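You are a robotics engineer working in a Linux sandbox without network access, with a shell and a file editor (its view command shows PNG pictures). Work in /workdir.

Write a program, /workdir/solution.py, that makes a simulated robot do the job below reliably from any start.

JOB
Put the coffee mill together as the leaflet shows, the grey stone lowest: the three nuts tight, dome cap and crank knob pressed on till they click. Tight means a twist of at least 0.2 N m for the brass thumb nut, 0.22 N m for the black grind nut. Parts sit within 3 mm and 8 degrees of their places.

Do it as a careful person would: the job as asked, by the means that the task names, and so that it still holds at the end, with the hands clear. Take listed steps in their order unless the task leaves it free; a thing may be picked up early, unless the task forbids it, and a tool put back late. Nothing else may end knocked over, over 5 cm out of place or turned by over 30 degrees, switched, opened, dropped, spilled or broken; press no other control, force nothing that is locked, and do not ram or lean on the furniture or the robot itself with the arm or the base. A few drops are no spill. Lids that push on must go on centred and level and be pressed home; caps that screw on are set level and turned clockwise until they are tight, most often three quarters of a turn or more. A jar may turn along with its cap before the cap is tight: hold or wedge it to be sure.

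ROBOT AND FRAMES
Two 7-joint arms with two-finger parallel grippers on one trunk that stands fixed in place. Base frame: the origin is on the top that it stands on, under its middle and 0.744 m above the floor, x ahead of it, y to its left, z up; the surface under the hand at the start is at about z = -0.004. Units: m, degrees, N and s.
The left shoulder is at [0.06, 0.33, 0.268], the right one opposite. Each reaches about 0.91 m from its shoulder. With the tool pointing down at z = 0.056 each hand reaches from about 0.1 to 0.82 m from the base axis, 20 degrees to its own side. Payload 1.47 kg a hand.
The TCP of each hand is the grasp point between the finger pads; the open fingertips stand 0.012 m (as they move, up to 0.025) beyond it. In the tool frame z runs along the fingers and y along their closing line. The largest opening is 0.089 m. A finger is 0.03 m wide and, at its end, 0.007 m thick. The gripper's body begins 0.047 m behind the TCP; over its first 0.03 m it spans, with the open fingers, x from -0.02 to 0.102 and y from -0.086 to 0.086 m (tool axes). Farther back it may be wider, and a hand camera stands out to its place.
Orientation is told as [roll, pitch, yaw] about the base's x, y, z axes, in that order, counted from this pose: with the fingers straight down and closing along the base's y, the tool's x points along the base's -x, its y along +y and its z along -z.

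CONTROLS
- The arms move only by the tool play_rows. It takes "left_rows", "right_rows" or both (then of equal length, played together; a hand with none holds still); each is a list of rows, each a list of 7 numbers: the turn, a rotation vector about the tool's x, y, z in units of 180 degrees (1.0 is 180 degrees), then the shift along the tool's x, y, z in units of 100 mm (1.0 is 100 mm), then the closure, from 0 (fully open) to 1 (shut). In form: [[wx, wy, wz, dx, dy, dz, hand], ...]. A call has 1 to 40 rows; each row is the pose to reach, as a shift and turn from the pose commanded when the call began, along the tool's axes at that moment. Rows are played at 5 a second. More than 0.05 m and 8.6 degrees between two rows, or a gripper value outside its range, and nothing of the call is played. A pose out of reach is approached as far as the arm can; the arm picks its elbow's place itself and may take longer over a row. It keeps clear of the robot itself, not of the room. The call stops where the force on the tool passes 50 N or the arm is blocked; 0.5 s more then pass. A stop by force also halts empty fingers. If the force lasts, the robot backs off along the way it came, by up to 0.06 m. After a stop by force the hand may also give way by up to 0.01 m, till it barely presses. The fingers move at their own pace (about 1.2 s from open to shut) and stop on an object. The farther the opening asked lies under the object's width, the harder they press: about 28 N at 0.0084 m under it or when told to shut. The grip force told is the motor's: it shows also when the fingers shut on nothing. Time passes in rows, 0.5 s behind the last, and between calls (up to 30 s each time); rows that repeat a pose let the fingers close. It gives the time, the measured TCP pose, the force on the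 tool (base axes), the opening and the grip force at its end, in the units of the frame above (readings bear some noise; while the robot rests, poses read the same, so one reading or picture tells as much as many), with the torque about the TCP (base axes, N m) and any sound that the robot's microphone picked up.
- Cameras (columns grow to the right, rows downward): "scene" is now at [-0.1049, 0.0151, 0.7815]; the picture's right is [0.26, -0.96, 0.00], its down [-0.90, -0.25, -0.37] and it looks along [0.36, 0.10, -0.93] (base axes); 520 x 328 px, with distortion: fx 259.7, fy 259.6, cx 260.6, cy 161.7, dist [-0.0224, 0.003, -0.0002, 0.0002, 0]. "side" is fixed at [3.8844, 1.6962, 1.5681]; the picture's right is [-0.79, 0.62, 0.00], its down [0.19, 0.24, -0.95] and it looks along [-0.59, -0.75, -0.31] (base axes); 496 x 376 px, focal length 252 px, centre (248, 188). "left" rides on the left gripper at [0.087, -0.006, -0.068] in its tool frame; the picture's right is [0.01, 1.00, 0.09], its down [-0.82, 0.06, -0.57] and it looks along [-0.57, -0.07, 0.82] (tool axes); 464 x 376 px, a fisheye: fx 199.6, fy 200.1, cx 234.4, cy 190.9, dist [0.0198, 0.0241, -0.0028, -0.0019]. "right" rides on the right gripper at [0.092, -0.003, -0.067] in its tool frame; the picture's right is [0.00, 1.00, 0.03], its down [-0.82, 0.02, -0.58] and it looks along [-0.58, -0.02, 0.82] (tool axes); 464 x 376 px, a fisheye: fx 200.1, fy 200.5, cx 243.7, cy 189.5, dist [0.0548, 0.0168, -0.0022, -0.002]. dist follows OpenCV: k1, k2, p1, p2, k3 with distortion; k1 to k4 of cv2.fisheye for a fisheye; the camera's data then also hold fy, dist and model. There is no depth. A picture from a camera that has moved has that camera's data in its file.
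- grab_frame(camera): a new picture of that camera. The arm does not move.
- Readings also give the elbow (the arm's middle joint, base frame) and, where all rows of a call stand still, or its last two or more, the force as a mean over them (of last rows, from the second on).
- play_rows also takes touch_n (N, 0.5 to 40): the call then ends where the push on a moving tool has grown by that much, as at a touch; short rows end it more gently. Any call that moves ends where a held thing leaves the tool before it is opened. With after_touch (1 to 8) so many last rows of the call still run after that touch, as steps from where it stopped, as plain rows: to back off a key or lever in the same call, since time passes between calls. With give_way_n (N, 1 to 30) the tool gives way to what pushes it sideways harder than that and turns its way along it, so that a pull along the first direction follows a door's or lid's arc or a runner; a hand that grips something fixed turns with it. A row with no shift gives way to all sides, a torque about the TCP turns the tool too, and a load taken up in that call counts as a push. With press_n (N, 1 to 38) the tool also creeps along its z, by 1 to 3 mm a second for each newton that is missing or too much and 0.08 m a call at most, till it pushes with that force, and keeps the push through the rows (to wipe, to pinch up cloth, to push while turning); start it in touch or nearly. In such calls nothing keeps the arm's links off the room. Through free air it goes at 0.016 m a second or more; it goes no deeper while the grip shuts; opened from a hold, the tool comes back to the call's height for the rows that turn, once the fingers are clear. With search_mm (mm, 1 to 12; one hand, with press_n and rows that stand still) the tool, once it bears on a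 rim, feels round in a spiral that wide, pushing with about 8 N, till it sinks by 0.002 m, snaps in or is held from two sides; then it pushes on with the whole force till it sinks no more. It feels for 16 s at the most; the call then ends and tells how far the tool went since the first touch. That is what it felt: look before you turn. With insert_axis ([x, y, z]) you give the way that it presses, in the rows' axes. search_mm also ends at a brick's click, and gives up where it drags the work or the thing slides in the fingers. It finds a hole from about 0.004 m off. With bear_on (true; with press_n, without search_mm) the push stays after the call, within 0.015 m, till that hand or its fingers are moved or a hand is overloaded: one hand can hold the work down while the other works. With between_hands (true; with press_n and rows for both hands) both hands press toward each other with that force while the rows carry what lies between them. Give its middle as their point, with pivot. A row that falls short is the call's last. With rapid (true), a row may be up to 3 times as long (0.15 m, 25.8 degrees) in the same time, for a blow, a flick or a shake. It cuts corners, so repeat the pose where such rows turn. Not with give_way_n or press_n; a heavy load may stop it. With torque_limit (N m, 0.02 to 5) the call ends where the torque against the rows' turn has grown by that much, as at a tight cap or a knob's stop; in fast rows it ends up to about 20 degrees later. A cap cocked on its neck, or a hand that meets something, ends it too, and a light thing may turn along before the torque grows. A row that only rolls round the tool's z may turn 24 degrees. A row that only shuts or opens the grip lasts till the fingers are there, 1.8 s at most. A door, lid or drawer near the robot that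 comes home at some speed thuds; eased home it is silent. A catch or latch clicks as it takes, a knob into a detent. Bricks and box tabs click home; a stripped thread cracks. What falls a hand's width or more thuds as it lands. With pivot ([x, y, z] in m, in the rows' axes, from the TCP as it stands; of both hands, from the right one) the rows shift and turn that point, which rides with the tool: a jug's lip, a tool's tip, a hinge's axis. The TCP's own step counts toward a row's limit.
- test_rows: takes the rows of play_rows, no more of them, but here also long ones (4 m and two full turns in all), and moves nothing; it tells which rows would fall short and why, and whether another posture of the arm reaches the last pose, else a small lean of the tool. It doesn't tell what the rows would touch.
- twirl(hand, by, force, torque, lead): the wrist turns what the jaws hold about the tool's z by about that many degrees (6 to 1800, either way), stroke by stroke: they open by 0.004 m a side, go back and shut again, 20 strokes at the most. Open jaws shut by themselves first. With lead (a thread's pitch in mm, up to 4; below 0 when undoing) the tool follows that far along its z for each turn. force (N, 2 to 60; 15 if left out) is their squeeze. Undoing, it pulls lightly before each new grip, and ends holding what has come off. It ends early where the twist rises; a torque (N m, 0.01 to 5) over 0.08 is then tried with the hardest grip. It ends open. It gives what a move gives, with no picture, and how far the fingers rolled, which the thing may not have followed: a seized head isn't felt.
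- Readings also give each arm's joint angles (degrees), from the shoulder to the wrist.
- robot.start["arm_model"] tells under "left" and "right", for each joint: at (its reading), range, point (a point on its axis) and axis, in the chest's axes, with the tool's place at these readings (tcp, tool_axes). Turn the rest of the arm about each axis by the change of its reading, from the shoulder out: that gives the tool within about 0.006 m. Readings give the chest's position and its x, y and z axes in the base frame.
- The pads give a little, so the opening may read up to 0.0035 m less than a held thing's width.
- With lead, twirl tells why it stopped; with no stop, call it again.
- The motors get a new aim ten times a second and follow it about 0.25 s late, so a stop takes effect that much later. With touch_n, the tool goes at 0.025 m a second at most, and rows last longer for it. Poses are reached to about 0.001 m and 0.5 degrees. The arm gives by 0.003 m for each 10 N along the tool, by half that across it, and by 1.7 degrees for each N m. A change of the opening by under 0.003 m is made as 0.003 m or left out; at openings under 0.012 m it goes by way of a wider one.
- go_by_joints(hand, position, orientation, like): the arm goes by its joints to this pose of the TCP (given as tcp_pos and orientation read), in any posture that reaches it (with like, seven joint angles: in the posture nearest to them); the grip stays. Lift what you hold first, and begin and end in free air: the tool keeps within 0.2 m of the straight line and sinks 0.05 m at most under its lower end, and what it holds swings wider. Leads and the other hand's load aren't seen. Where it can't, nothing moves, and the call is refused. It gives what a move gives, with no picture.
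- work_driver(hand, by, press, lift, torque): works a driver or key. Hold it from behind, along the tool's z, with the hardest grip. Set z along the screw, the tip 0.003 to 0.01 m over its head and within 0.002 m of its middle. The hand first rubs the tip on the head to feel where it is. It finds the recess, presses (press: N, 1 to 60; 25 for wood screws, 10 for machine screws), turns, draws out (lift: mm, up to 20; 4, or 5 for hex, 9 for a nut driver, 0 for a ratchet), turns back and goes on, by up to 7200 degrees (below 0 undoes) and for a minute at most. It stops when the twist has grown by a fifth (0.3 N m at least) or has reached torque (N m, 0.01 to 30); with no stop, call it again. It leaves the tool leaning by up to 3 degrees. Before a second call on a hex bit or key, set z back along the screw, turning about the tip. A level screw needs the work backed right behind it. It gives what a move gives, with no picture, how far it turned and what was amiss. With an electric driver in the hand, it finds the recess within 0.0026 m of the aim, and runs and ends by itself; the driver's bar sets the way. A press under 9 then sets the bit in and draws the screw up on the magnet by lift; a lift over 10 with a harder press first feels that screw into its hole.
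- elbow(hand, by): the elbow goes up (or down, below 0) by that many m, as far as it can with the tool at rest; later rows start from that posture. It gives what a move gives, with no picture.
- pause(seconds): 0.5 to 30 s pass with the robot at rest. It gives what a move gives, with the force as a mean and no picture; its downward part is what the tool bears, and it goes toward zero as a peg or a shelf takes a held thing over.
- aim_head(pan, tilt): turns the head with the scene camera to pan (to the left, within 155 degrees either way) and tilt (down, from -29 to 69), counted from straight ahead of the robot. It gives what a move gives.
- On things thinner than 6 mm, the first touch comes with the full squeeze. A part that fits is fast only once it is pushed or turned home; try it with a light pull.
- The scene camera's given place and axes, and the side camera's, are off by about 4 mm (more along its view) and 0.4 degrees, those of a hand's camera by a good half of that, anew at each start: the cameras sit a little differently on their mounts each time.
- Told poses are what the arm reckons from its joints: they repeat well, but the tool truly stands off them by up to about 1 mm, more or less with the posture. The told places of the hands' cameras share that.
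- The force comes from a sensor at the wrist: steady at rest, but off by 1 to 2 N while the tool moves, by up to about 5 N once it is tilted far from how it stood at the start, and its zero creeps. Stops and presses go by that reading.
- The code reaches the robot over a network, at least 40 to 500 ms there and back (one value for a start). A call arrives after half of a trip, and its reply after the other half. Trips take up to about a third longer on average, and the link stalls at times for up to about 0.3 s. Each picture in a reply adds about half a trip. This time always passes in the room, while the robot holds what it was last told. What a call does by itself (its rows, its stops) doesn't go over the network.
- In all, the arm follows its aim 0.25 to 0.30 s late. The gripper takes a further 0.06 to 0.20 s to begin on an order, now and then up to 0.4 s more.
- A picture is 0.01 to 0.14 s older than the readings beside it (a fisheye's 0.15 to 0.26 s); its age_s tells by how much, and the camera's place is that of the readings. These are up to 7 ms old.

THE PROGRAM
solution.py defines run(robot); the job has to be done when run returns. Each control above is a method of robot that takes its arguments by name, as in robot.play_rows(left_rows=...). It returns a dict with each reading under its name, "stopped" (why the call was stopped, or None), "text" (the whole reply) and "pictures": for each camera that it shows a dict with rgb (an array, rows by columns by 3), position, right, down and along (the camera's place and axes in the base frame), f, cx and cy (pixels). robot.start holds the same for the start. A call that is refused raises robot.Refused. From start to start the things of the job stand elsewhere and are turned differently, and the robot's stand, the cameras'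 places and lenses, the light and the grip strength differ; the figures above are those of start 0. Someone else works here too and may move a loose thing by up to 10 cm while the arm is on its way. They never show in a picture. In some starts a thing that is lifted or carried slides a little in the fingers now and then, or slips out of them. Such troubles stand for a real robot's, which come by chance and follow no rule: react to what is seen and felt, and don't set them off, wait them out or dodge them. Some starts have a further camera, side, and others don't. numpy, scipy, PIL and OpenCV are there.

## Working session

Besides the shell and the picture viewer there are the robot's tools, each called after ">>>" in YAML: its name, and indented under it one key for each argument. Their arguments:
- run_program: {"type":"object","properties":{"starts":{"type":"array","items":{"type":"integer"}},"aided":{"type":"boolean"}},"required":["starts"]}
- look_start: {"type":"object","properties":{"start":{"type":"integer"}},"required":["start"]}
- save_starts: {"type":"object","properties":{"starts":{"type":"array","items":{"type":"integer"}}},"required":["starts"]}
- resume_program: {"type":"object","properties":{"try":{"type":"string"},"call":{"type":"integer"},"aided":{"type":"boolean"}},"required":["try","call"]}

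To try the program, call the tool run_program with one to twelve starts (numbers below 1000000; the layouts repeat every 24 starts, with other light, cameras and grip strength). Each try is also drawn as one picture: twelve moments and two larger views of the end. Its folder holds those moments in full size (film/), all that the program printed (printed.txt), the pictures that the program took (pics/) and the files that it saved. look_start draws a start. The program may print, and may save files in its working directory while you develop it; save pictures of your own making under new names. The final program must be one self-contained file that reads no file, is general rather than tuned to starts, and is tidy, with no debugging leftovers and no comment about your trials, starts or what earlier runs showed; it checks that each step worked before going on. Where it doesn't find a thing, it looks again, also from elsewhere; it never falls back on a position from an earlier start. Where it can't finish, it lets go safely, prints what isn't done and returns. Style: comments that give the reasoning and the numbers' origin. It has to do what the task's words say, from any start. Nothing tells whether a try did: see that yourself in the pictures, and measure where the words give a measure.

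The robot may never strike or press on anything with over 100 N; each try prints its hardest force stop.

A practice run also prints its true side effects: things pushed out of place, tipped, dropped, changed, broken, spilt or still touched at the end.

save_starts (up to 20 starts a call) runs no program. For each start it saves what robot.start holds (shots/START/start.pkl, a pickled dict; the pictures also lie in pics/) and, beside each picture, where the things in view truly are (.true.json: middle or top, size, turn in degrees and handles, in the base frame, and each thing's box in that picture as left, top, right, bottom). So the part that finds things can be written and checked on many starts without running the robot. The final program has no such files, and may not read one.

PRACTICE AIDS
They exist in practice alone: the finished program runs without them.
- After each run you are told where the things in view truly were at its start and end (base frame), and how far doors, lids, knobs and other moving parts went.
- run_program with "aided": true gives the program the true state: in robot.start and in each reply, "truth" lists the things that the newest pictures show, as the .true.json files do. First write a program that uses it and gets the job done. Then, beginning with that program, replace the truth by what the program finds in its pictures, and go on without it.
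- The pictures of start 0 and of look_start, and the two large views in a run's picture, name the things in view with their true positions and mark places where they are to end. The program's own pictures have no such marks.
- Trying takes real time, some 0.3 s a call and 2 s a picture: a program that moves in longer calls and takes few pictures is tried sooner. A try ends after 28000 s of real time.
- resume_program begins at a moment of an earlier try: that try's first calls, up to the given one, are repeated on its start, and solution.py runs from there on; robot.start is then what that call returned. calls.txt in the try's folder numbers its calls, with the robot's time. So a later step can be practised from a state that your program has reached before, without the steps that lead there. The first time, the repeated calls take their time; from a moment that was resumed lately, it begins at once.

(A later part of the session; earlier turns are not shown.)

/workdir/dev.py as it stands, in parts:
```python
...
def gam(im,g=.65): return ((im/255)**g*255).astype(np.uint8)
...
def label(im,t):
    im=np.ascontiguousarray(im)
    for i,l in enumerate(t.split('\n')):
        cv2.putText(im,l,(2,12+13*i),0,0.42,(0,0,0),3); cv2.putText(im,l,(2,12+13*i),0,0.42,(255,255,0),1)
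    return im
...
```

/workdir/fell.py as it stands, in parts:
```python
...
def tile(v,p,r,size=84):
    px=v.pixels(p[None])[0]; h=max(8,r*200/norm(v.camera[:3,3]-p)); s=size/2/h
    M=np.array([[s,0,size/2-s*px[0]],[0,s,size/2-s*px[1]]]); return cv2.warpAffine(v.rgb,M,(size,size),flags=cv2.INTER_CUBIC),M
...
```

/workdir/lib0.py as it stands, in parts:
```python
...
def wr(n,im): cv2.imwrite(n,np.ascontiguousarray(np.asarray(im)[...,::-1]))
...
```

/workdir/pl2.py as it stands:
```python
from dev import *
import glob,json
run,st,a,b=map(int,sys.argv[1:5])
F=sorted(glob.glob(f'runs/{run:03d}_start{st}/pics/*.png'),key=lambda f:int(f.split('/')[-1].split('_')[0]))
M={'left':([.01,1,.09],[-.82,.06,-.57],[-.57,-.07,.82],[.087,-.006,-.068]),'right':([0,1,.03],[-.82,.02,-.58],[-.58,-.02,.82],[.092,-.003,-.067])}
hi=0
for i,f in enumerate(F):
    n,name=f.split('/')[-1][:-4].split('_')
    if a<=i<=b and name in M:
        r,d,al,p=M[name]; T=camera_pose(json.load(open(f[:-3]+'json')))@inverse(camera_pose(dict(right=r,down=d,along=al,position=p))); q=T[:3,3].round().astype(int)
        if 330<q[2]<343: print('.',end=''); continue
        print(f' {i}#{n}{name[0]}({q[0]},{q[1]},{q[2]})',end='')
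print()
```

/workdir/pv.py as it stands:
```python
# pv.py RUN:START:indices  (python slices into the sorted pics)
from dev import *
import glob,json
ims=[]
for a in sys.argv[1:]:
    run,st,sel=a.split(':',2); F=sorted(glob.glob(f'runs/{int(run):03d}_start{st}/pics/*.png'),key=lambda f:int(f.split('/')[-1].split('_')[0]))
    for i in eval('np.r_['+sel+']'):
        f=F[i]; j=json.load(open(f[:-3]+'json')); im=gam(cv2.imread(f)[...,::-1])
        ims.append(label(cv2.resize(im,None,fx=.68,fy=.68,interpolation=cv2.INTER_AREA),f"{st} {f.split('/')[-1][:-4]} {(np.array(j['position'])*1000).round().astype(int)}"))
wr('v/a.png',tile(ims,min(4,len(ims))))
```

>>> run_program:
  starts: [458,464,465,466,467,468,469,470,471]

```text
start 458: the program ran to its end; ended at 2020 s after 1245 calls; force stops 0; side effects: none; picture: runs/055_start458/film.png
truly, at the start (base frame, m): grounds drawer middle [0.432, 0.369, 0.014], turned 53.0 degrees; grey bed stone middle [0.284, 0.393, 0.005], turned 10.0 degrees; white runner stone middle [0.188, 0.327, 0.005], turned 119.0 degrees; square drive sleeve middle [0.285, 0.066, 0.047], turned 41.0 degrees; stone casing middle [0.195, 0.246, 0.016], turned -146.0 degrees; copper hopper middle [0.56, 0.514, 0.016], turned -101.0 degrees; feed worm middle [0.201, 0.552, 0.022], turned -180.0 degrees; mill crank middle [0.405, -0.069, 0.008], turned 170.0 degrees; thrust washer middle [0.262, 0.006, 0.015], turned -119.0 degrees; red spacer middle [0.348, 0.048, 0.003], turned -135.0 degrees; brass thumb nut middle [0.104, -0.098, 0.005], turned -24.0 degrees; brass thumb nut middle [0.196, 0.145, 0.005], turned 85.0 degrees; black grind nut middle [0.441, 0.127, 0.004], turned 161.0 degrees; dome cap middle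 [0.503, 0.133, 0.005], turned 104.0 degrees; crank knob middle [0.481, -0.181, 0.01], turned -177.0 degrees; parts board middle [0.256, -0.045, 0.011], turned -97.0 degrees
truly, at the end (base frame, m): grounds drawer middle [0.325, 0.224, 0.023], turned -97.0 degrees; stone casing middle [0.349, 0.221, 0.081], turned 49.0 degrees; copper hopper middle [0.349, 0.221, 0.12], turned -96.0 degrees; feed worm middle [0.349, 0.222, 0.122], turned 85.0 degrees; mill crank middle [0.347, 0.197, 0.159], turned -96.0 degrees; brass thumb nut middle [0.357, 0.294, 0.112], turned 29.0 degrees; brass thumb nut middle [0.341, 0.148, 0.112], turned -166.0 degrees; black grind nut middle [0.349, 0.221, 0.186], turned -93.0 degrees; dome cap middle [0.349, 0.221, 0.205], turned -16.0 degrees; crank knob middle [0.341, 0.141, 0.173], turned 37.0 degrees

start 464: the program ran to its end; ended at 1844 s after 1286 calls; force stops 0; side effects: none; picture: runs/055_start464/film.png
truly, at the start (base frame, m): grounds drawer middle [0.304, -0.179, 0.011], turned -142.0 degrees; grey bed stone middle [0.175, -0.21, 0.002], turned 42.0 degrees; white runner stone middle [0.079, -0.236, 0.002], turned -150.0 degrees; square drive sleeve middle [0.551, -0.061, 0.043], turned 44.0 degrees; stone casing middle [0.115, 0.027, 0.013], turned -84.0 degrees; copper hopper middle [0.192, 0.169, 0.013], turned 59.0 degrees; feed worm middle [0.201, 0.006, 0.019], turned 14.0 degrees; mill crank middle [0.625, 0.077, 0.005], turned -12.0 degrees; thrust washer middle [0.615, -0.075, 0.012], turned -19.0 degrees; red spacer middle [0.569, 0.008, 0.0], turned 6.0 degrees; brass thumb nut middle [0.519, -0.014, 0.002], turned 122.0 degrees; brass thumb nut middle [0.628, 0.188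, 0.002], turned 168.0 degrees; black grind nut middle [0.42, 0.176, 0.001], turned -174.0 degrees; dome cap middle [0.585, 0.14, 0.002], turned 45.0 degrees; crank knob middle [0.873, -0.011, 0.007], turned 15.0 degrees; leaflet middle [0.466, 0.322, 0.127], turned 3.0 degrees
truly, at the end (base frame, m): grounds drawer middle [0.391, -0.024, 0.019], turned 4.0 degrees; stone casing middle [0.389, -0.001, 0.075], turned -130.0 degrees; copper hopper middle [0.39, -0.001, 0.112], turned -176.0 degrees; feed worm middle [0.39, 0.0, 0.114], turned 5.0 degrees; mill crank middle [0.414, 0.001, 0.15], turned 4.0 degrees; thrust washer middle [0.389, -0.001, 0.155], turned 89.0 degrees; brass thumb nut middle [0.319, -0.006, 0.105], turned -123.0 degrees; brass thumb nut middle [0.46, 0.004, 0.104], turned -123.0 degrees; black grind nut middle [0.389, -0.001, 0.175], turned 144.0 degrees; dome cap middle [0.39, -0.001, 0.194], turned 60.0 degrees; crank knob middle [0.468, 0.004, 0.164], turned 168.0 degrees

start 465: the program ran to its end; ended at 2345 s after 1365 calls; force stops 0; side effects: none; picture: runs/055_start465/film.png
truly, at the start (base frame, m): grounds drawer middle [0.286, 0.344, 0.013], turned -108.0 degrees; grey bed stone middle [0.479, 0.16, 0.005], turned -151.0 degrees; white runner stone middle [0.403, 0.464, 0.005], turned 18.0 degrees; square drive sleeve middle [0.166, 0.023, 0.042], turned 166.0 degrees; stone casing middle [0.532, 0.331, 0.015], turned 46.0 degrees; copper hopper middle [0.641, 0.2, 0.015], turned -46.0 degrees; feed worm middle [0.42, 0.006, 0.02], turned 79.0 degrees; mill crank middle [0.183, -0.277, 0.007], turned -68.0 degrees; thrust washer middle [0.126, -0.025, 0.014], turned -117.0 degrees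; red spacer middle [0.033, -0.162, 0.011], turned -52.0 degrees; brass thumb nut middle [0.331, -0.038, 0.005], turned -166.0 degrees; brass thumb nut middle [0.251, -0.013, 0.005], turned -105.0 degrees; black grind nut middle [0.045, 0.146, 0.004], turned -129.0 degrees; dome cap middle [0.272, -0.206, 0.005], turned 175.0 degrees; crank knob middle [0.32, -0.133, 0.01], turned 77.0 degrees; leaflet middle [0.502, -0.189, 0.129], turned -120.0 degrees
truly, at the end (base frame, m): grounds drawer middle [0.297, 0.116, 0.021], turned -130.0 degrees; stone casing middle [0.314, 0.101, 0.072], turned -90.0 degrees; copper hopper middle [0.314, 0.102, 0.107], turned -130.0 degrees; feed worm middle [0.313, 0.103, 0.108], turned 50.0 degrees; mill crank middle [0.299, 0.085, 0.141], turned -130.0 degrees; thrust washer middle [0.313, 0.102, 0.146], turned -91.0 degrees; brass thumb nut middle [0.355, 0.153, 0.1], turned -178.0 degrees; brass thumb nut middle [0.271, 0.052, 0.1], turned 157.0 degrees; black grind nut middle [0.313, 0.102, 0.165], turned -25.0 degrees; dome cap middle [0.313, 0.103, 0.182], turned 160.0 degrees; crank knob middle [0.267, 0.047, 0.154], turned 77.0 degrees

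start 466: the program ran to its end; ended at 2182 s after 1451 calls; force stops 1, the hardest at 51 N; side effects: none; picture: runs/055_start466/film.png
truly, at the start (base frame, m): grounds drawer middle [0.055, 0.207, 0.011], turned 36.0 degrees; grey bed stone middle [0.258, 0.275, 0.002], turned 133.0 degrees; white runner stone middle [0.309, 0.51, 0.002], turned 76.0 degrees; square drive sleeve middle [0.233, -0.042, 0.042], turned 10.0 degrees; stone casing middle [0.23, 0.38, 0.012], turned -144.0 degrees; copper hopper middle [0.405, 0.172, 0.012], turned -101.0 degrees; feed worm middle [0.34, 0.359, 0.018], turned -23.0 degrees; mill crank middle [0.407, 0.009, 0.005], turned 9.0 degrees; thrust washer middle [0.225, -0.103, 0.012], turned 81.0 degrees; red spacer middle [0.115, -0.034, 0.0], turned -174.0 degrees; brass thumb nut middle [0.403, -0.34, 0.001], turned 95.0 degrees; brass thumb nut middle [0.475, -0.219, 0.001], turned 23.0 degrees; black grind nut middle [0.389, -0.076, 0.0], turned 74.0 degrees; dome cap middle [0.351, -0.115, 0.002], turned -2.0 degrees; crank knob middle [0.557, -0.132, 0.007], turned 94.0 degrees; coffee pot middle [0.595, -0.407, 0.088], turned -59.0 degrees
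truly, at the end (base frame, m): grounds drawer middle [0.239, 0.101, 0.019], turned -92.0 degrees; stone casing middle [0.261, 0.101, 0.074], turned 170.0 degrees; copper hopper middle [0.261, 0.101, 0.111], turned -92.0 degrees; feed worm middle [0.261, 0.102, 0.113], turned 90.0 degrees; mill crank middle [0.26, 0.078, 0.148], turned -92.0 degrees; brass thumb nut middle [0.264, 0.171, 0.104], turned -127.0 degrees; brass thumb nut middle [0.259, 0.031, 0.104], turned -30.0 degrees; black grind nut middle [0.261, 0.101, 0.174], turned -168.0 degrees; dome cap middle [0.261, 0.101, 0.191], turned -18.0 degrees; crank knob middle [0.259, 0.024, 0.162], turned -87.0 degrees

start 467: the program ran to its end; ended at 1630 s after 1131 calls; force stops 0; side effects: none; picture: runs/055_start467/film.png
truly, at the start (base frame, m): grounds drawer middle [0.188, 0.326, 0.014], turned 83.0 degrees; grey bed stone middle [0.341, 0.675, 0.005], turned -108.0 degrees; white runner stone middle [0.18, 0.573, 0.005], turned 84.0 degrees; square drive sleeve middle [0.325, 0.049, 0.046], turned 42.0 degrees; stone casing middle [0.519, 0.158, 0.016], turned 163.0 degrees; copper hopper middle [0.518, 0.591, 0.016], turned -115.0 degrees; feed worm middle [0.382, 0.429, 0.022], turned -81.0 degrees; mill crank middle [0.548, -0.134, 0.008], turned -49.0 degrees; thrust washer middle [0.317, -0.016, 0.015], turned 65.0 degrees; red spacer middle [0.427, 0.003, 0.003], turned 105.0 degrees; brass thumb nut middle [0.112, -0.063, 0.005], turned -43.0 degrees; brass thumb nut middle [0.35, -0.275, 0.005], turned -85.0 degrees; black grind nut middle [0.455, -0.186, 0.004], turned -134.0 degrees; dome cap middle [0.2, -0.107, 0.005], turned 145.0 degrees; crank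 knob middle [0.398, -0.096, 0.011], turned -73.0 degrees; coffee pot middle [0.679, -0.338, 0.089], turned -66.0 degrees
truly, at the end (base frame, m): grounds drawer middle [0.327, 0.194, 0.023], turned -94.0 degrees; stone casing middle [0.35, 0.192, 0.079], turned -153.0 degrees; copper hopper middle [0.351, 0.192, 0.118], turned -94.0 degrees; feed worm middle [0.351, 0.192, 0.119], turned 175.0 degrees; mill crank middle [0.348, 0.167, 0.156], turned -95.0 degrees; thrust washer middle [0.35, 0.192, 0.161], turned 38.0 degrees; brass thumb nut middle [0.345, 0.121, 0.11], turned -40.0 degrees; brass thumb nut middle [0.356, 0.264, 0.11], turned 113.0 degrees; black grind nut middle [0.35, 0.192, 0.182], turned -141.0 degrees; dome cap middle [0.351, 0.192, 0.201], turned -37.0 degrees; crank knob middle [0.344, 0.113, 0.17], turned -149.0 degrees

start 468: the program ran to its end; ended at 3819 s after 2509 calls; force stops 0; side effects: none; picture: runs/055_start468/film.png
truly, at the start (base frame, m): grounds drawer middle [0.3, 0.321, 0.017], turned 120.0 degrees; grey bed stone middle [0.529, 0.088, 0.008], turned 61.0 degrees; white runner stone middle [0.266, -0.123, 0.008], turned -2.0 degrees; square drive sleeve middle [0.265, 0.058, 0.049], turned -11.0 degrees; stone casing middle [0.431, 0.38, 0.018], turned 76.0 degrees; copper hopper middle [0.698, 0.236, 0.018], turned 164.0 degrees; feed worm middle [0.644, 0.338, 0.025], turned -25.0 degrees; mill crank middle [0.755, 0.471, 0.01], turned 84.0 degrees; thrust washer middle [0.233, 0.008, 0.018], turned 73.0 degrees; red spacer middle [0.185, -0.19, 0.006], turned 101.0 degrees; brass thumb nut middle [0.227, -0.167, 0.007], turned 85.0 degrees; brass thumb nut middle [0.16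, -0.01, 0.016], turned -38.0 degrees; black grind nut middle [0.441, 0.485, 0.006], turned -130.0 degrees; dome cap middle [0.443, 0.063, 0.008], turned -106.0 degrees; crank knob middle [0.155, 0.136, 0.013], turned 109.0 degrees; leaflet middle [0.595, -0.097, 0.124], turned -146.0 degrees
truly, at the end (base frame, m): grounds drawer middle [0.372, 0.183, 0.025], turned -136.0 degrees; white runner stone middle [0.396, 0.16, 0.088], turned -46.0 degrees; stone casing middle [0.396, 0.16, 0.082], turned 75.0 degrees; copper hopper middle [0.396, 0.16, 0.12], turned 43.0 degrees; feed worm middle [0.396, 0.161, 0.122], turned 135.0 degrees; mill crank middle [0.378, 0.143, 0.158], turned -135.0 degrees; brass thumb nut middle [0.344, 0.11, 0.112], turned 22.0 degrees; brass thumb nut middle [0.448, 0.21, 0.112], turned 123.0 degrees; black grind nut middle [0.396, 0.16, 0.185], turned -89.0 degrees; dome cap middle [0.396, 0.16, 0.202], turned -137.0 degrees; crank knob middle [0.34, 0.104, 0.173], turned 105.0 degrees

start 469: the program ran to its end; ended at 1542 s after 1044 calls; force stops 0; side effects: none; picture: runs/055_start469/film.png
truly, at the start (base frame, m): grounds drawer middle [0.449, 0.181, 0.012], turned 174.0 degrees; grey bed stone middle [0.362, 0.251, 0.004], turned 77.0 degrees; white runner stone middle [0.251, 0.25, 0.004], turned -66.0 degrees; square drive sleeve middle [0.242, -0.075, 0.042], turned 142.0 degrees; stone casing middle [0.406, 0.327, 0.014], turned -112.0 degrees; copper hopper middle [0.548, 0.433, 0.014], turned -83.0 degrees; feed worm middle [0.379, 0.443, 0.02], turned 173.0 degrees; mill crank middle [0.291, 0.379, 0.006], turned -77.0 degrees; thrust washer middle [0.224, -0.138, 0.013], turned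 -83.0 degrees; red spacer middle [0.219, 0.16, 0.002], turned -18.0 degrees; brass thumb nut middle [0.38, -0.213, 0.003], turned 147.0 degrees; brass thumb nut middle [0.448, -0.195, 0.003], turned 64.0 degrees; black grind nut middle [0.398, -0.304, 0.002], turned -38.0 degrees; dome cap middle [0.609, -0.18, 0.004], turned -12.0 degrees; crank knob middle [0.46, -0.083, 0.009], turned -127.0 degrees; parts board middle [0.219, -0.184, 0.009], turned -96.0 degrees
truly, at the end (base frame, m): grounds drawer middle [0.326, 0.086, 0.02], turned -93.0 degrees; white runner stone middle [0.348, 0.085, 0.079], turned 176.0 degrees; square drive sleeve middle [0.348, 0.085, 0.11], turned 87.0 degrees; stone casing middle [0.349, 0.085, 0.073], turned -161.0 degrees; copper hopper middle [0.348, 0.085, 0.109], turned 87.0 degrees; feed worm middle [0.349, 0.085, 0.111], turned 86.0 degrees; mill crank middle [0.347, 0.061, 0.145], turned -93.0 degrees; thrust washer middle [0.348, 0.085, 0.15], turned -103.0 degrees; red spacer middle [0.348, 0.085, 0.157], turned 149.0 degrees; brass thumb nut middle [0.351, 0.153, 0.102], turned 176.0 degrees; brass thumb nut middle [0.345, 0.017, 0.102], turned -142.0 degrees; black grind nut middle [0.348, 0.085, 0.17], turned -62.0 degrees; dome cap middle [0.348, 0.085, 0.186], turned 17.0 degrees; crank knob middle [0.344, 0.01, 0.159], turned -122.0 degrees

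start 470: the program ran to its end; ended at 1506 s after 1062 calls; force stops 0; side effects: none; picture: runs/055_start470/film.png
truly, at the start (base frame, m): grounds drawer middle [0.378, -0.009, 0.016], turned 10.0 degrees; grey bed stone middle [0.273, 0.419, 0.006], turned -116.0 degrees; white runner stone middle [0.18, 0.515, 0.006], turned 131.0 degrees; square drive sleeve middle [0.278, 0.081, 0.048], turned 99.0 degrees; stone casing middle [0.437, 0.313, 0.017], turned -123.0 degrees; copper hopper middle [0.539, 0.577, 0.017], turned -177.0 degrees; feed worm middle [0.473, 0.208, 0.024], turned -161.0 degrees; mill crank middle [0.468, 0.451, 0.009], turned 48.0 degrees; thrust washer middle [0.251, 0.012, 0.017], turned 86.0 degrees; red spacer middle [0.325, -0.23, 0.004], turned -53.0 degrees; brass thumb nut middle [0.122, 0.119, 0.006], turned -43.0 degrees; brass thumb nut middle [0.362, 0.126, 0.014], turned -56.0 degrees; black grind nut middle [0.267, -0.246, 0.005], turned 65.0 degrees; dome cap middle [0.488, 0.097, 0.006], turned -162.0 degrees; crank knob middle [0.444, -0.059, 0.012], turned -15.0 degrees; leaflet middle [0.671, 0.182, 0.139], turned -90.0 degrees
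truly, at the end (base frame, m): grounds drawer middle [0.305, 0.237, 0.024], turned -95.0 degrees; grey bed stone middle [0.329, 0.235, 0.071], turned 85.0 degrees; white runner stone middle [0.329, 0.235, 0.088], turned 175.0 degrees; square drive sleeve middle [0.329, 0.235, 0.121], turned 173.0 degrees; stone casing middle [0.329, 0.235, 0.082], turned 117.0 degrees; copper hopper middle [0.329, 0.235, 0.12], turned -95.0 degrees; feed worm middle [0.329, 0.235, 0.122], turned 175.0 degrees; mill crank middle [0.327, 0.209, 0.159], turned -96.0 degrees; brass thumb nut middle [0.322, 0.162, 0.112], turned -85.0 degrees; brass thumb nut middle [0.335, 0.308, 0.112], turned 137.0 degrees; black grind nut middle [0.328, 0.235, 0.186], turned -2.0 degrees; dome cap middle [0.328, 0.235, 0.203], turned 138.0 degrees; crank knob middle [0.321, 0.154, 0.173], turned 166.0 degrees

start 471: the program ran to its end; ended at 1882 s after 1271 calls; force stops 0; side effects: none; picture: runs/055_start471/film.png
truly, at the start (base frame, m): grounds drawer middle [0.421, 0.006, 0.012], turned -45.0 degrees; grey bed stone middle [0.454, 0.21, 0.003], turned 86.0 degrees; white runner stone middle [0.473, 0.294, 0.003], turned -3.0 degrees; square drive sleeve middle [0.292, -0.019, 0.042], turned 69.0 degrees; stone casing middle [0.125, 0.221, 0.013], turned 147.0 degrees; copper hopper middle [0.509, 0.489, 0.013], turned -171.0 degrees; feed worm middle [0.276, 0.568, 0.019], turned 89.0 degrees; mill crank middle [0.196, 0.358, 0.006], turned -132.0 degrees; thrust washer middle [0.293, -0.058, 0.013], turned -116.0 degrees; red spacer middle [0.215, -0.301, 0.001], turned -174.0 degrees; brass thumb nut middle [0.479, 0.12, 0.003], turned -4.0 degrees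; brass thumb nut middle [0.114, 0.011, 0.003], turned 153.0 degrees; black grind nut middle [0.39, -0.212, 0.002], turned 88.0 degrees; dome cap middle [0.173, 0.026, 0.003], turned 146.0 degrees; crank knob middle [0.343, 0.279, 0.008], turned 57.0 degrees; parts board middle [0.286, -0.11, 0.008], turned -97.0 degrees
truly, at the end (base frame, m): grounds drawer middle [0.316, 0.15, 0.02], turned -91.0 degrees; stone casing middle [0.338, 0.15, 0.073], turned 147.0 degrees; copper hopper middle [0.338, 0.149, 0.109], turned -91.0 degrees; feed worm middle [0.338, 0.149, 0.111], turned 89.0 degrees; mill crank middle [0.338, 0.126, 0.145], turned -91.0 degrees; thrust washer middle [0.338, 0.15, 0.15], turned -127.0 degrees; brass thumb nut middle [0.339, 0.218, 0.102], turned -137.0 degrees; brass thumb nut middle [0.336, 0.082, 0.102], turned -42.0 degrees; black grind nut middle [0.338, 0.15, 0.17], turned -141.0 degrees; dome cap middle [0.338, 0.15, 0.187], turned 116.0 degrees; crank knob middle [0.338, 0.074, 0.159], turned 125.0 degrees
```

```bash
cd /workdir; cmp solution.py sol_055.py && echo same; wc -c runs/055_*/printed.txt; cat runs/055_*/printed.txt | head; python - <<'E'
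from dev import *
import glob,json
ims=[]
for st in (458,464,465,466,467,468,469,470,471):
    F=sorted(glob.glob(f'runs/055_start{st}/pics/*.png'),key=lambda f:int(f.split('/')[-1].split('_')[0]))
    ims.append(label(gam(cv2.imread(F[-1])[...,::-1])[40:340,60:420].copy(),str(st)))
wr('v/a.png',tile(ims,3))
E
python pl2.py 55 468 50 400 | cut -c1-5500; python pl2.py 55 466 50 400 | cut -c1-2500
```

```text
same
0 runs/055_start458/printed.txt
0 runs/055_start464/printed.txt
0 runs/055_start465/printed.txt
0 runs/055_start466/printed.txt
0 runs/055_start467/printed.txt
0 runs/055_start468/printed.txt
0 runs/055_start469/printed.txt
0 runs/055_start470/printed.txt
0 runs/055_start471/printed.txt
0 total
 50#250l(410,162,246) 51#256l(409,164,242) 52#262l(388,146,242) 53#282l(737,409,74) 54#297l(747,482,73) 55#308l(192,143,75) 56#317l(159,100,75) 57#327l(648,300,88) 58#339l(672,361,88) 59#348l(223,-183,68) 60#361l(162,-159,69) 61#369l(227,53,112) 62#377l(270,21,112) 63#399r(306,317,82) 64#403r(306,317,27) 65#411r(319,247,62) 66#444l(550,83,82) 67#448l(551,85,27) 68#456l(415,149,244) 69#471l(267,43,151) 70#475l(266,44,95) 71#487l(262,45,231) 72#492l(250,62,231) 73#497l(281,58,231) 74#504l(281,-1,77) 75#513l(237,32,77) 76#522l(313,43,77) 77#546l(268,56,92) 78#557l(261,40,232) 79#562l(273,22,231) 80#567l(290,35,231) 81#574l(280,0,77) 82#582l(237,32,78) 83#592l(312,42,77) 84#598l(244,-2,231) 85#603l(222,-3,232) 86#608l(221,18,231) 87#614l(202,13,73) 88#622l(244,-19,72) 89#632l(253,54,72) 90#658r(287,50,87) 91#668r(282,36,223) 92#673r(274,30,223) 93#678r(276,43,222) 94#684r(254,56,71) 95#694r(285,8,70) 96#703r(304,46,70) 97#709r(165,-13,222) 98#714r(164,-4,223) 99#719r(155,-6,223) 100#728r(183,-30,72) 101#737r(180,12,72) 102#752l(131,-33,79) 103#765l(295,46,97) 104#775l(287,26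,231) 105#780l(266,24,231) 106#785l(263,46,231) 107#791l(236,31,77) 108#799l(279,-2,77) 109#807l(312,41,77) 110#814l(165,-24,231) 111#819l(145,-15,231) 112#824l(154,4,232) 113#831l(164,-48,79) 114#839l(197,-4,78) 115#855r(150,18,73) 116#874l(301,60,93) 117#884l(287,26,231) 118#890l(265,24,231) 119#895l(264,46,232) 120#901l(237,30,78) 121#909l(280,-2,77) 122#917l(312,41,77) 123#943r(288,49,86) 124#953r(281,35,223) 125#958r(274,29,223) 126#963r(276,43,223) 127#969r(253,55,70) 128#979r(285,7,70) 129#988r(303,45,70) 130#994r(165,-15,223) 131#999r(163,-5,223) 132#1004r(155,-7,223) 133#1013r(182,-31,72) 134#1021r(180,11,72) 135#1037l(131,-34,79) 136#1054r(276,52,83) 137#1064r(275,29,223) 138#1069r(282,35,223) 139#1074r(276,42,223) 140#1081r(254,55,70) 141#1091r(285,8,70) 142#1099r(304,45,70) 143#1108r(277,29,80) 144#1112r(277,29,24) 145#1120r(353,-51,46) 146#1149l(332,-24,84) 147#1173r(367,-27,75) 148#1177r(368,-28,20) 149#1191r(367,-28,222) 150#1196r(360,-33,223) 151#1201r(362,-20,223) 152#1207r(345,1,61) 153#1215r(384,-33,62) 154#1230l(316,-33,68) 155#1254r(354,-9,76) 156#1258r(354,-9,20) 157#1266r(348,-59,50) 158#1289r(348,-58,75) 159#1293r(350,-59,20) 160#1305r(350,-59,223) 161#1310r(347,-68,223) 162#1315r(338,-64,223) 163#1322r(371,-36,62) 164#1330r(333,-17,62) 165#1345l(304,-50,68) 166#1369r(333,-29,75) 167#1373r(333,-30,20) 168#1381r(348,-59,49) 169#1404r(349,-60,75) 170#1408r(348,-60,20) 171#1419r(348,-60,223) 172#1424r(344,-69,222) 173#1429r(336,-66,223) 174#1437r(373,-33,61) 175#1445r(336,-14,62) 176#1460l(307,-48,69) 177#1483r(339,-25,75) 178#1487r(339,-25,20) 179#1496r(348,-60,50) 180#1519r(348,-59,75) 181#1523r(348,-59,20) 182#1531r(348,-59,50) 183#1554r(348,-59,75) 184#1558r(349,-60,20) 185#1566r(348,-58,51) 186#1590r(349,-59,75) 187#1594r(350,-60,20) 188#1602r(348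,-57,51) 189#1625r(348,-59,75) 190#1629r(349,-60,20) 191#1637r(349,-59,50) 192#1661r(348,-59,75) 193#1665r(348,-59,20) 194#1673r(348,-59,50) 195#1696r(349,-59,75) 196#1700r(348,-61,20) 197#1716r(349,-58,223) 198#1721r(345,-66,223) 199#1726r(337,-63,223) 200#1733r(366,-36,62) 201#1742r(329,-18,62) 202#1752r(332,-75,62) 203#1765r(331,-29,74) 204#1769r(331,-30,20) 205#1777r(329,-31,49) 206#1789r(325,-24,81) 207#1793r(324,-24,26) 208#1803r(364,-43,95) 209#1816r(346,-47,133) 210#1820r(347,-47,78) 211#1829r(402,157,296) 212#1851l(287,-117,82) 213#1855l(287,-114,26) 214#1864l(416,151,244) 215#1877l(450,370,92) 216#1881l(450,370,37) 217#1889l(415,151,255) 218#1903l(712,253,102) 219#1907l(711,253,47) 220#1917l(403,140,264) 221#1931l(153,-24,95) 222#1935l(154,-24,40) 223#1943l(461,204,166) 224#2042l(239,-176,87) 225#2046l(239,-176,31) 226#2055l(329,113,166) 227#2172l(658,344,125) 228#2176l(657,344,70) 229#2185l(381,160,288) 230#2199l(737,442,83) 231#2203l(738,442,28) 232#2213l(409,154,245) 233#2226l(256,19,99) 234#2230l(256,19,44) 235#2241l(328,-46,63) 236#2252l(328,-47,82) 237#2256l(329,-46,27) 238#2266l(329,-46,232) 239#2271l(349,-55,231) 240#2276l(357,-36,231) 241#2286l(296,-26,64) 242#2294l(317,-76,64) 243#2302l(367,-55,64) 244#2319r(333,-35,73) 245#2323r(333,-35,18) 246#2332r(401,156,236) 247#2355l(183,-173,84) 248#2359l(183,-173,29) 249#2368l(381,155,246) 250#2382l(428,475,83) 251#2386l(428,475,28) 252#2394l(393,145,245) 253#2471l(433,51,85) 254#2475l(433,51,30) 255#2483l(381,155,248) 256#2505l(348,118,260) 257#2510l(367,108,259) 258#2518l(146,118,86) 259#2522l(146,118,31) 260#2533l(516,90,68) 261#2546l(495,73,102) 262#2550l(495,72,47) 263#2559l(329,93,232) 264#2581l(356,112,260) 265#2586l(374,124,259)
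 50#243l(272,98,228) 51#249l(272,97,224) 52#255l(247,92,223) 53#274l(54,181,70) 54#283l(13,211,70) 55#292l(285,297,62) 56#301l(254,254,69) 57#312l(522,-137,66) 58#320l(512,-81,161) 59#330l(361,331,78) 60#338l(366,381,79) 61#347l(255,-70,101) 62#355l(198,-47,101) 63#379r(65,201,80) 64#383r(65,202,25) 65#393r(374,-219,55) 66#405r(366,-221,83) 67#409r(367,-221,28) 68#418r(147,100,63) 69#450l(275,266,73) 70#455l(274,265,18) 71#465l(242,96,230) 72#480l(221,-49,139) 73#484l(221,-48,84) 74#492l(248,96,287) 75#508l(315,491,74) 76#512l(315,491,19) 77#521l(244,90,231) 78#536l(221,362,83) 79#540l(221,364,28) 80#555l(223,359,222) 81#560l(243,361,222) 82#565l(241,380,221) 83#571l(251,398,72) 84#579l(270,352,72) 85#586l(223,432,166) 86#600l(238,346,83) 87#604l(237,347,28) 88#612l(252,84,239) 89#627l(389,159,92) 90#631l(390,160,38) 91#648l(321,100,222) 92#655l(339,92,222) 93#662l(348,110,222) 94#669l(386,152,72) 95#678l(380,102,71) 96#686l(339,122,78) 97#698l(369,114,93) 98#702l(368,113,38) 99#710l(271,84,250) 100#731r(479,-222,80) 101#735r(481,-222,24) 102#743r(256,36,156) 103#837r(397,-339,79) 104#841r(397,-340,25) 105#850r(259,173,155) 106#942l(350,368,114) 107#946l(350,368,59) 108#954l(255,88,272) 109#973l(411,112,90) 110#994r(409,123,116) 111#998r(413,119,61) 112#1006r(260,107,274) 113#1023r(384,11,76) 114#1027r(384,11,21) 115#1039r(385,10,224) 116#1044r(378,8,224) 117#1049r(379,1,224) 118#1056r(397,36,67) 119#1064r(415,-6,67) 120#1080l(357,-16,64) 121#1089l(391,-6,73) 122#1093l(391,-6,19) 123#1102l(248,96,231) 124#1118l(222,-117,85) 125#1122l(222,-117,31) 126#1131l(258,87,226) 127#1144l(120,-47,75) 128#1148l(119,-48,19) 129#1156l(258,88,232) 130#1172l(400,-86,74) 131#1176l(398,-85,19) 132#1191l(351,-29,223) 133#1196l(333,-21,222) 134#1201l(343,-3,222) 135#1207l(332,-64,60) 136#1215l(382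,-70,61) 137#1223l(388,-19,61) 138#1240r(365,-41,75) 139#1244r(366,-41,20) 140#1255r(367,-41,224) 141#1260r(361,-36,224) 142#1265r(355,-41,224) 143#1272r(390,-25,63) 144#1280r(385,-71,63) 145#1295l(329,-51,60) 146#1311r(370,-46,76) 147#1315r(370,-46,20) 148#1323r(261,107,232) 149#1395r(346,-110,77) 150#1399r(346,-111,22) 151#1407r(259,106,234) 152#1430r(260,56,249) 153#1435r(258,49,248) 154#1446r(563,-144,80) 155#1450r(563,-143,25) 156#1465r(417,-118,59) 157#1478r(400,-105,94) 158#1482r(401,-106,39) 159#1490r(254,27,220) 160#1513r(255,56,248) 161#1518r(253,49,248)
```

View /workdir/v/a.png

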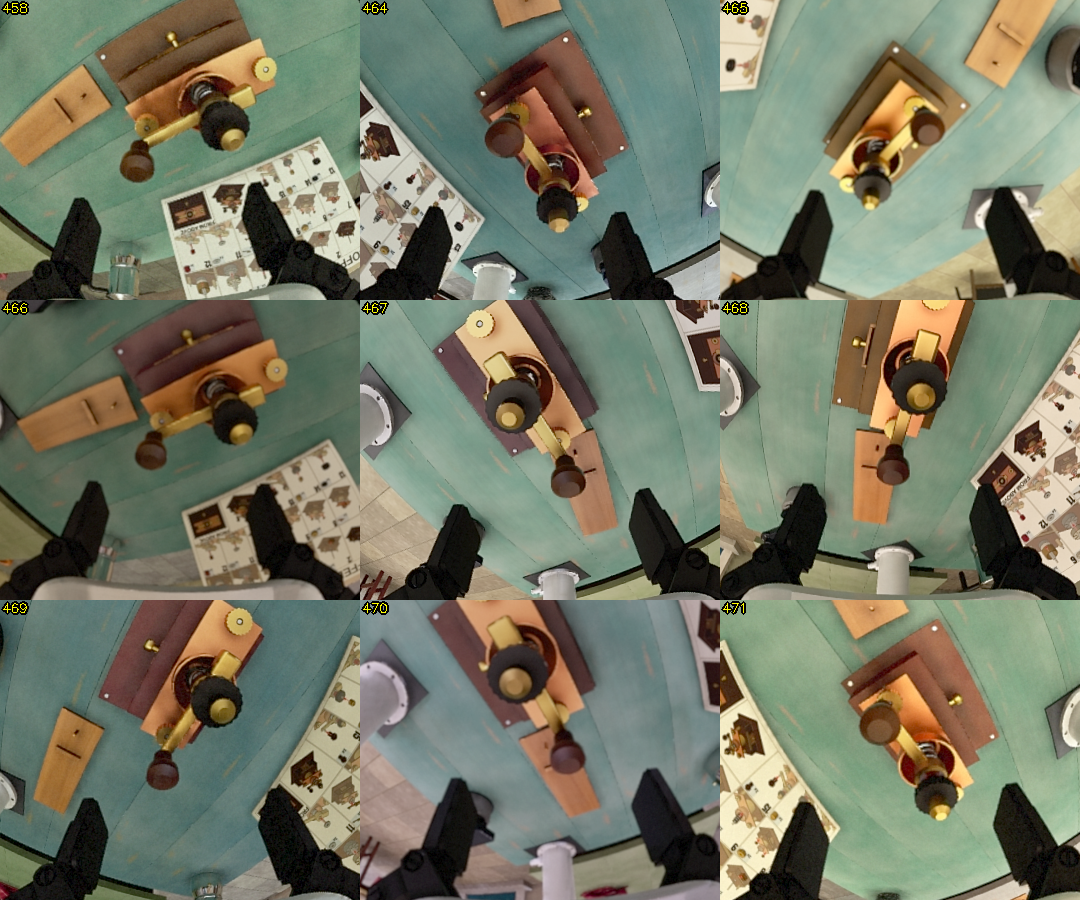

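```bash
cd /workdir; python pv.py 55:468:70,74,77,152,182,208,214,229,249,252 55:466:83,94,118,135,143,151; for s in 458 464 465 467 469 470 471; do echo -n "$s overview looks: "; python pl2.py 55 $s 53 400 | tr ' ' '\n' | python -c "
import sys,re
P=[tuple(map(int,re.findall(r'-?\d+',l))) for l in sys.stdin if '#' in l]
print([P[i][0] for i in range(len(P)-2) if all(212<p[4]<236 for p in P[i:i+3]) and P[i+2][1]-P[i][1]<16])"; done
```

```text
458 overview looks: [68]
464 overview looks: [90]
465 overview looks: [78]
467 overview looks: []
469 overview looks: []
470 overview looks: []
471 overview looks: [68]
```

View /workdir/v/a.png

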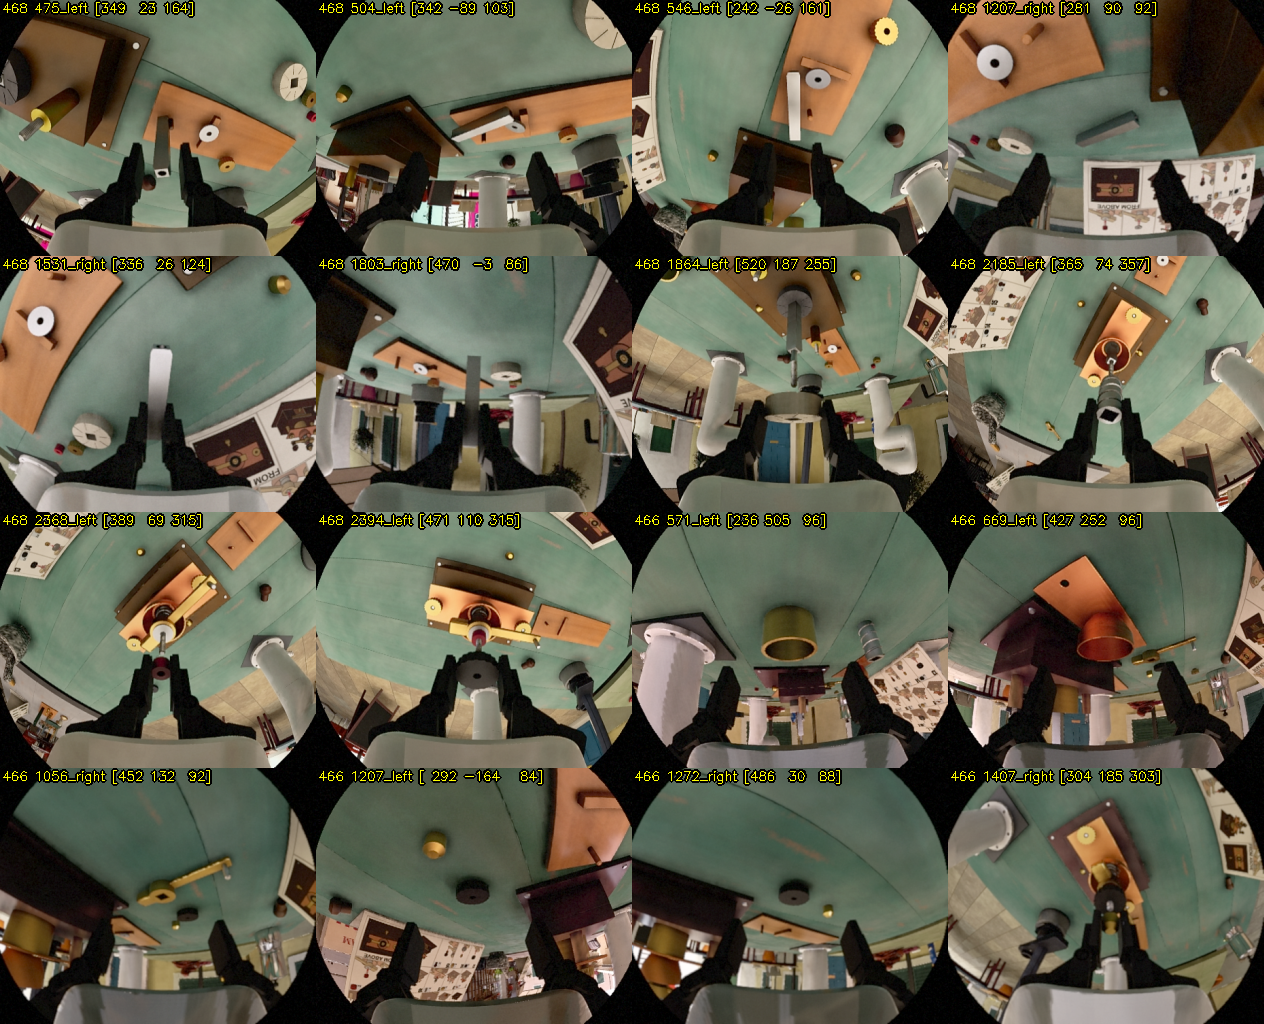

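```bash
cd /workdir; for a in "458 65 69" "464 87 91" "465 75 79" "471 65 69"; do echo -n "${a%% *}:"; python pl2.py 55 $a; done; cmp solution.py runs/055_start471/solution.py && echo "solution.py is the file that ran"; grep -n -E "open\(|imwrite|pickle|\.save" solution.py | head -3; grep -E "^(import|from) " solution.py | tr '\n' ';'
```

```text
458: 65#436r(489,232,25) 66#450r(232,241,59) 67#480l(300,403,73) 68#488l(300,397,219) 69#493l(287,378,219)
464: 87#914r(192,5,58) 88#922r(379,-1,271) 89#943l(607,70,72) 90#950l(609,72,220) 91#955l(591,74,220)
465: 75#540l(310,91,226) 76#554l(636,189,92) 77#558l(635,189,36) 78#567l(640,195,220) 79#572l(644,198,220)
471: 65#420l(327,146,273) 66#434l(465,282,69) 67#438l(464,283,14) 68#453l(467,274,215) 69#458l(483,275,215)
solution.py is the file that ran
import copy;import itertools;from contextlib import suppress;from dataclasses import dataclass, replace;from functools import cached_property, lru_cache;import cv2;import numpy as np;from scipy import ndimage;from scipy.spatial import ConvexHull, KDTree;from scipy.spatial.transform import Rotation;
```

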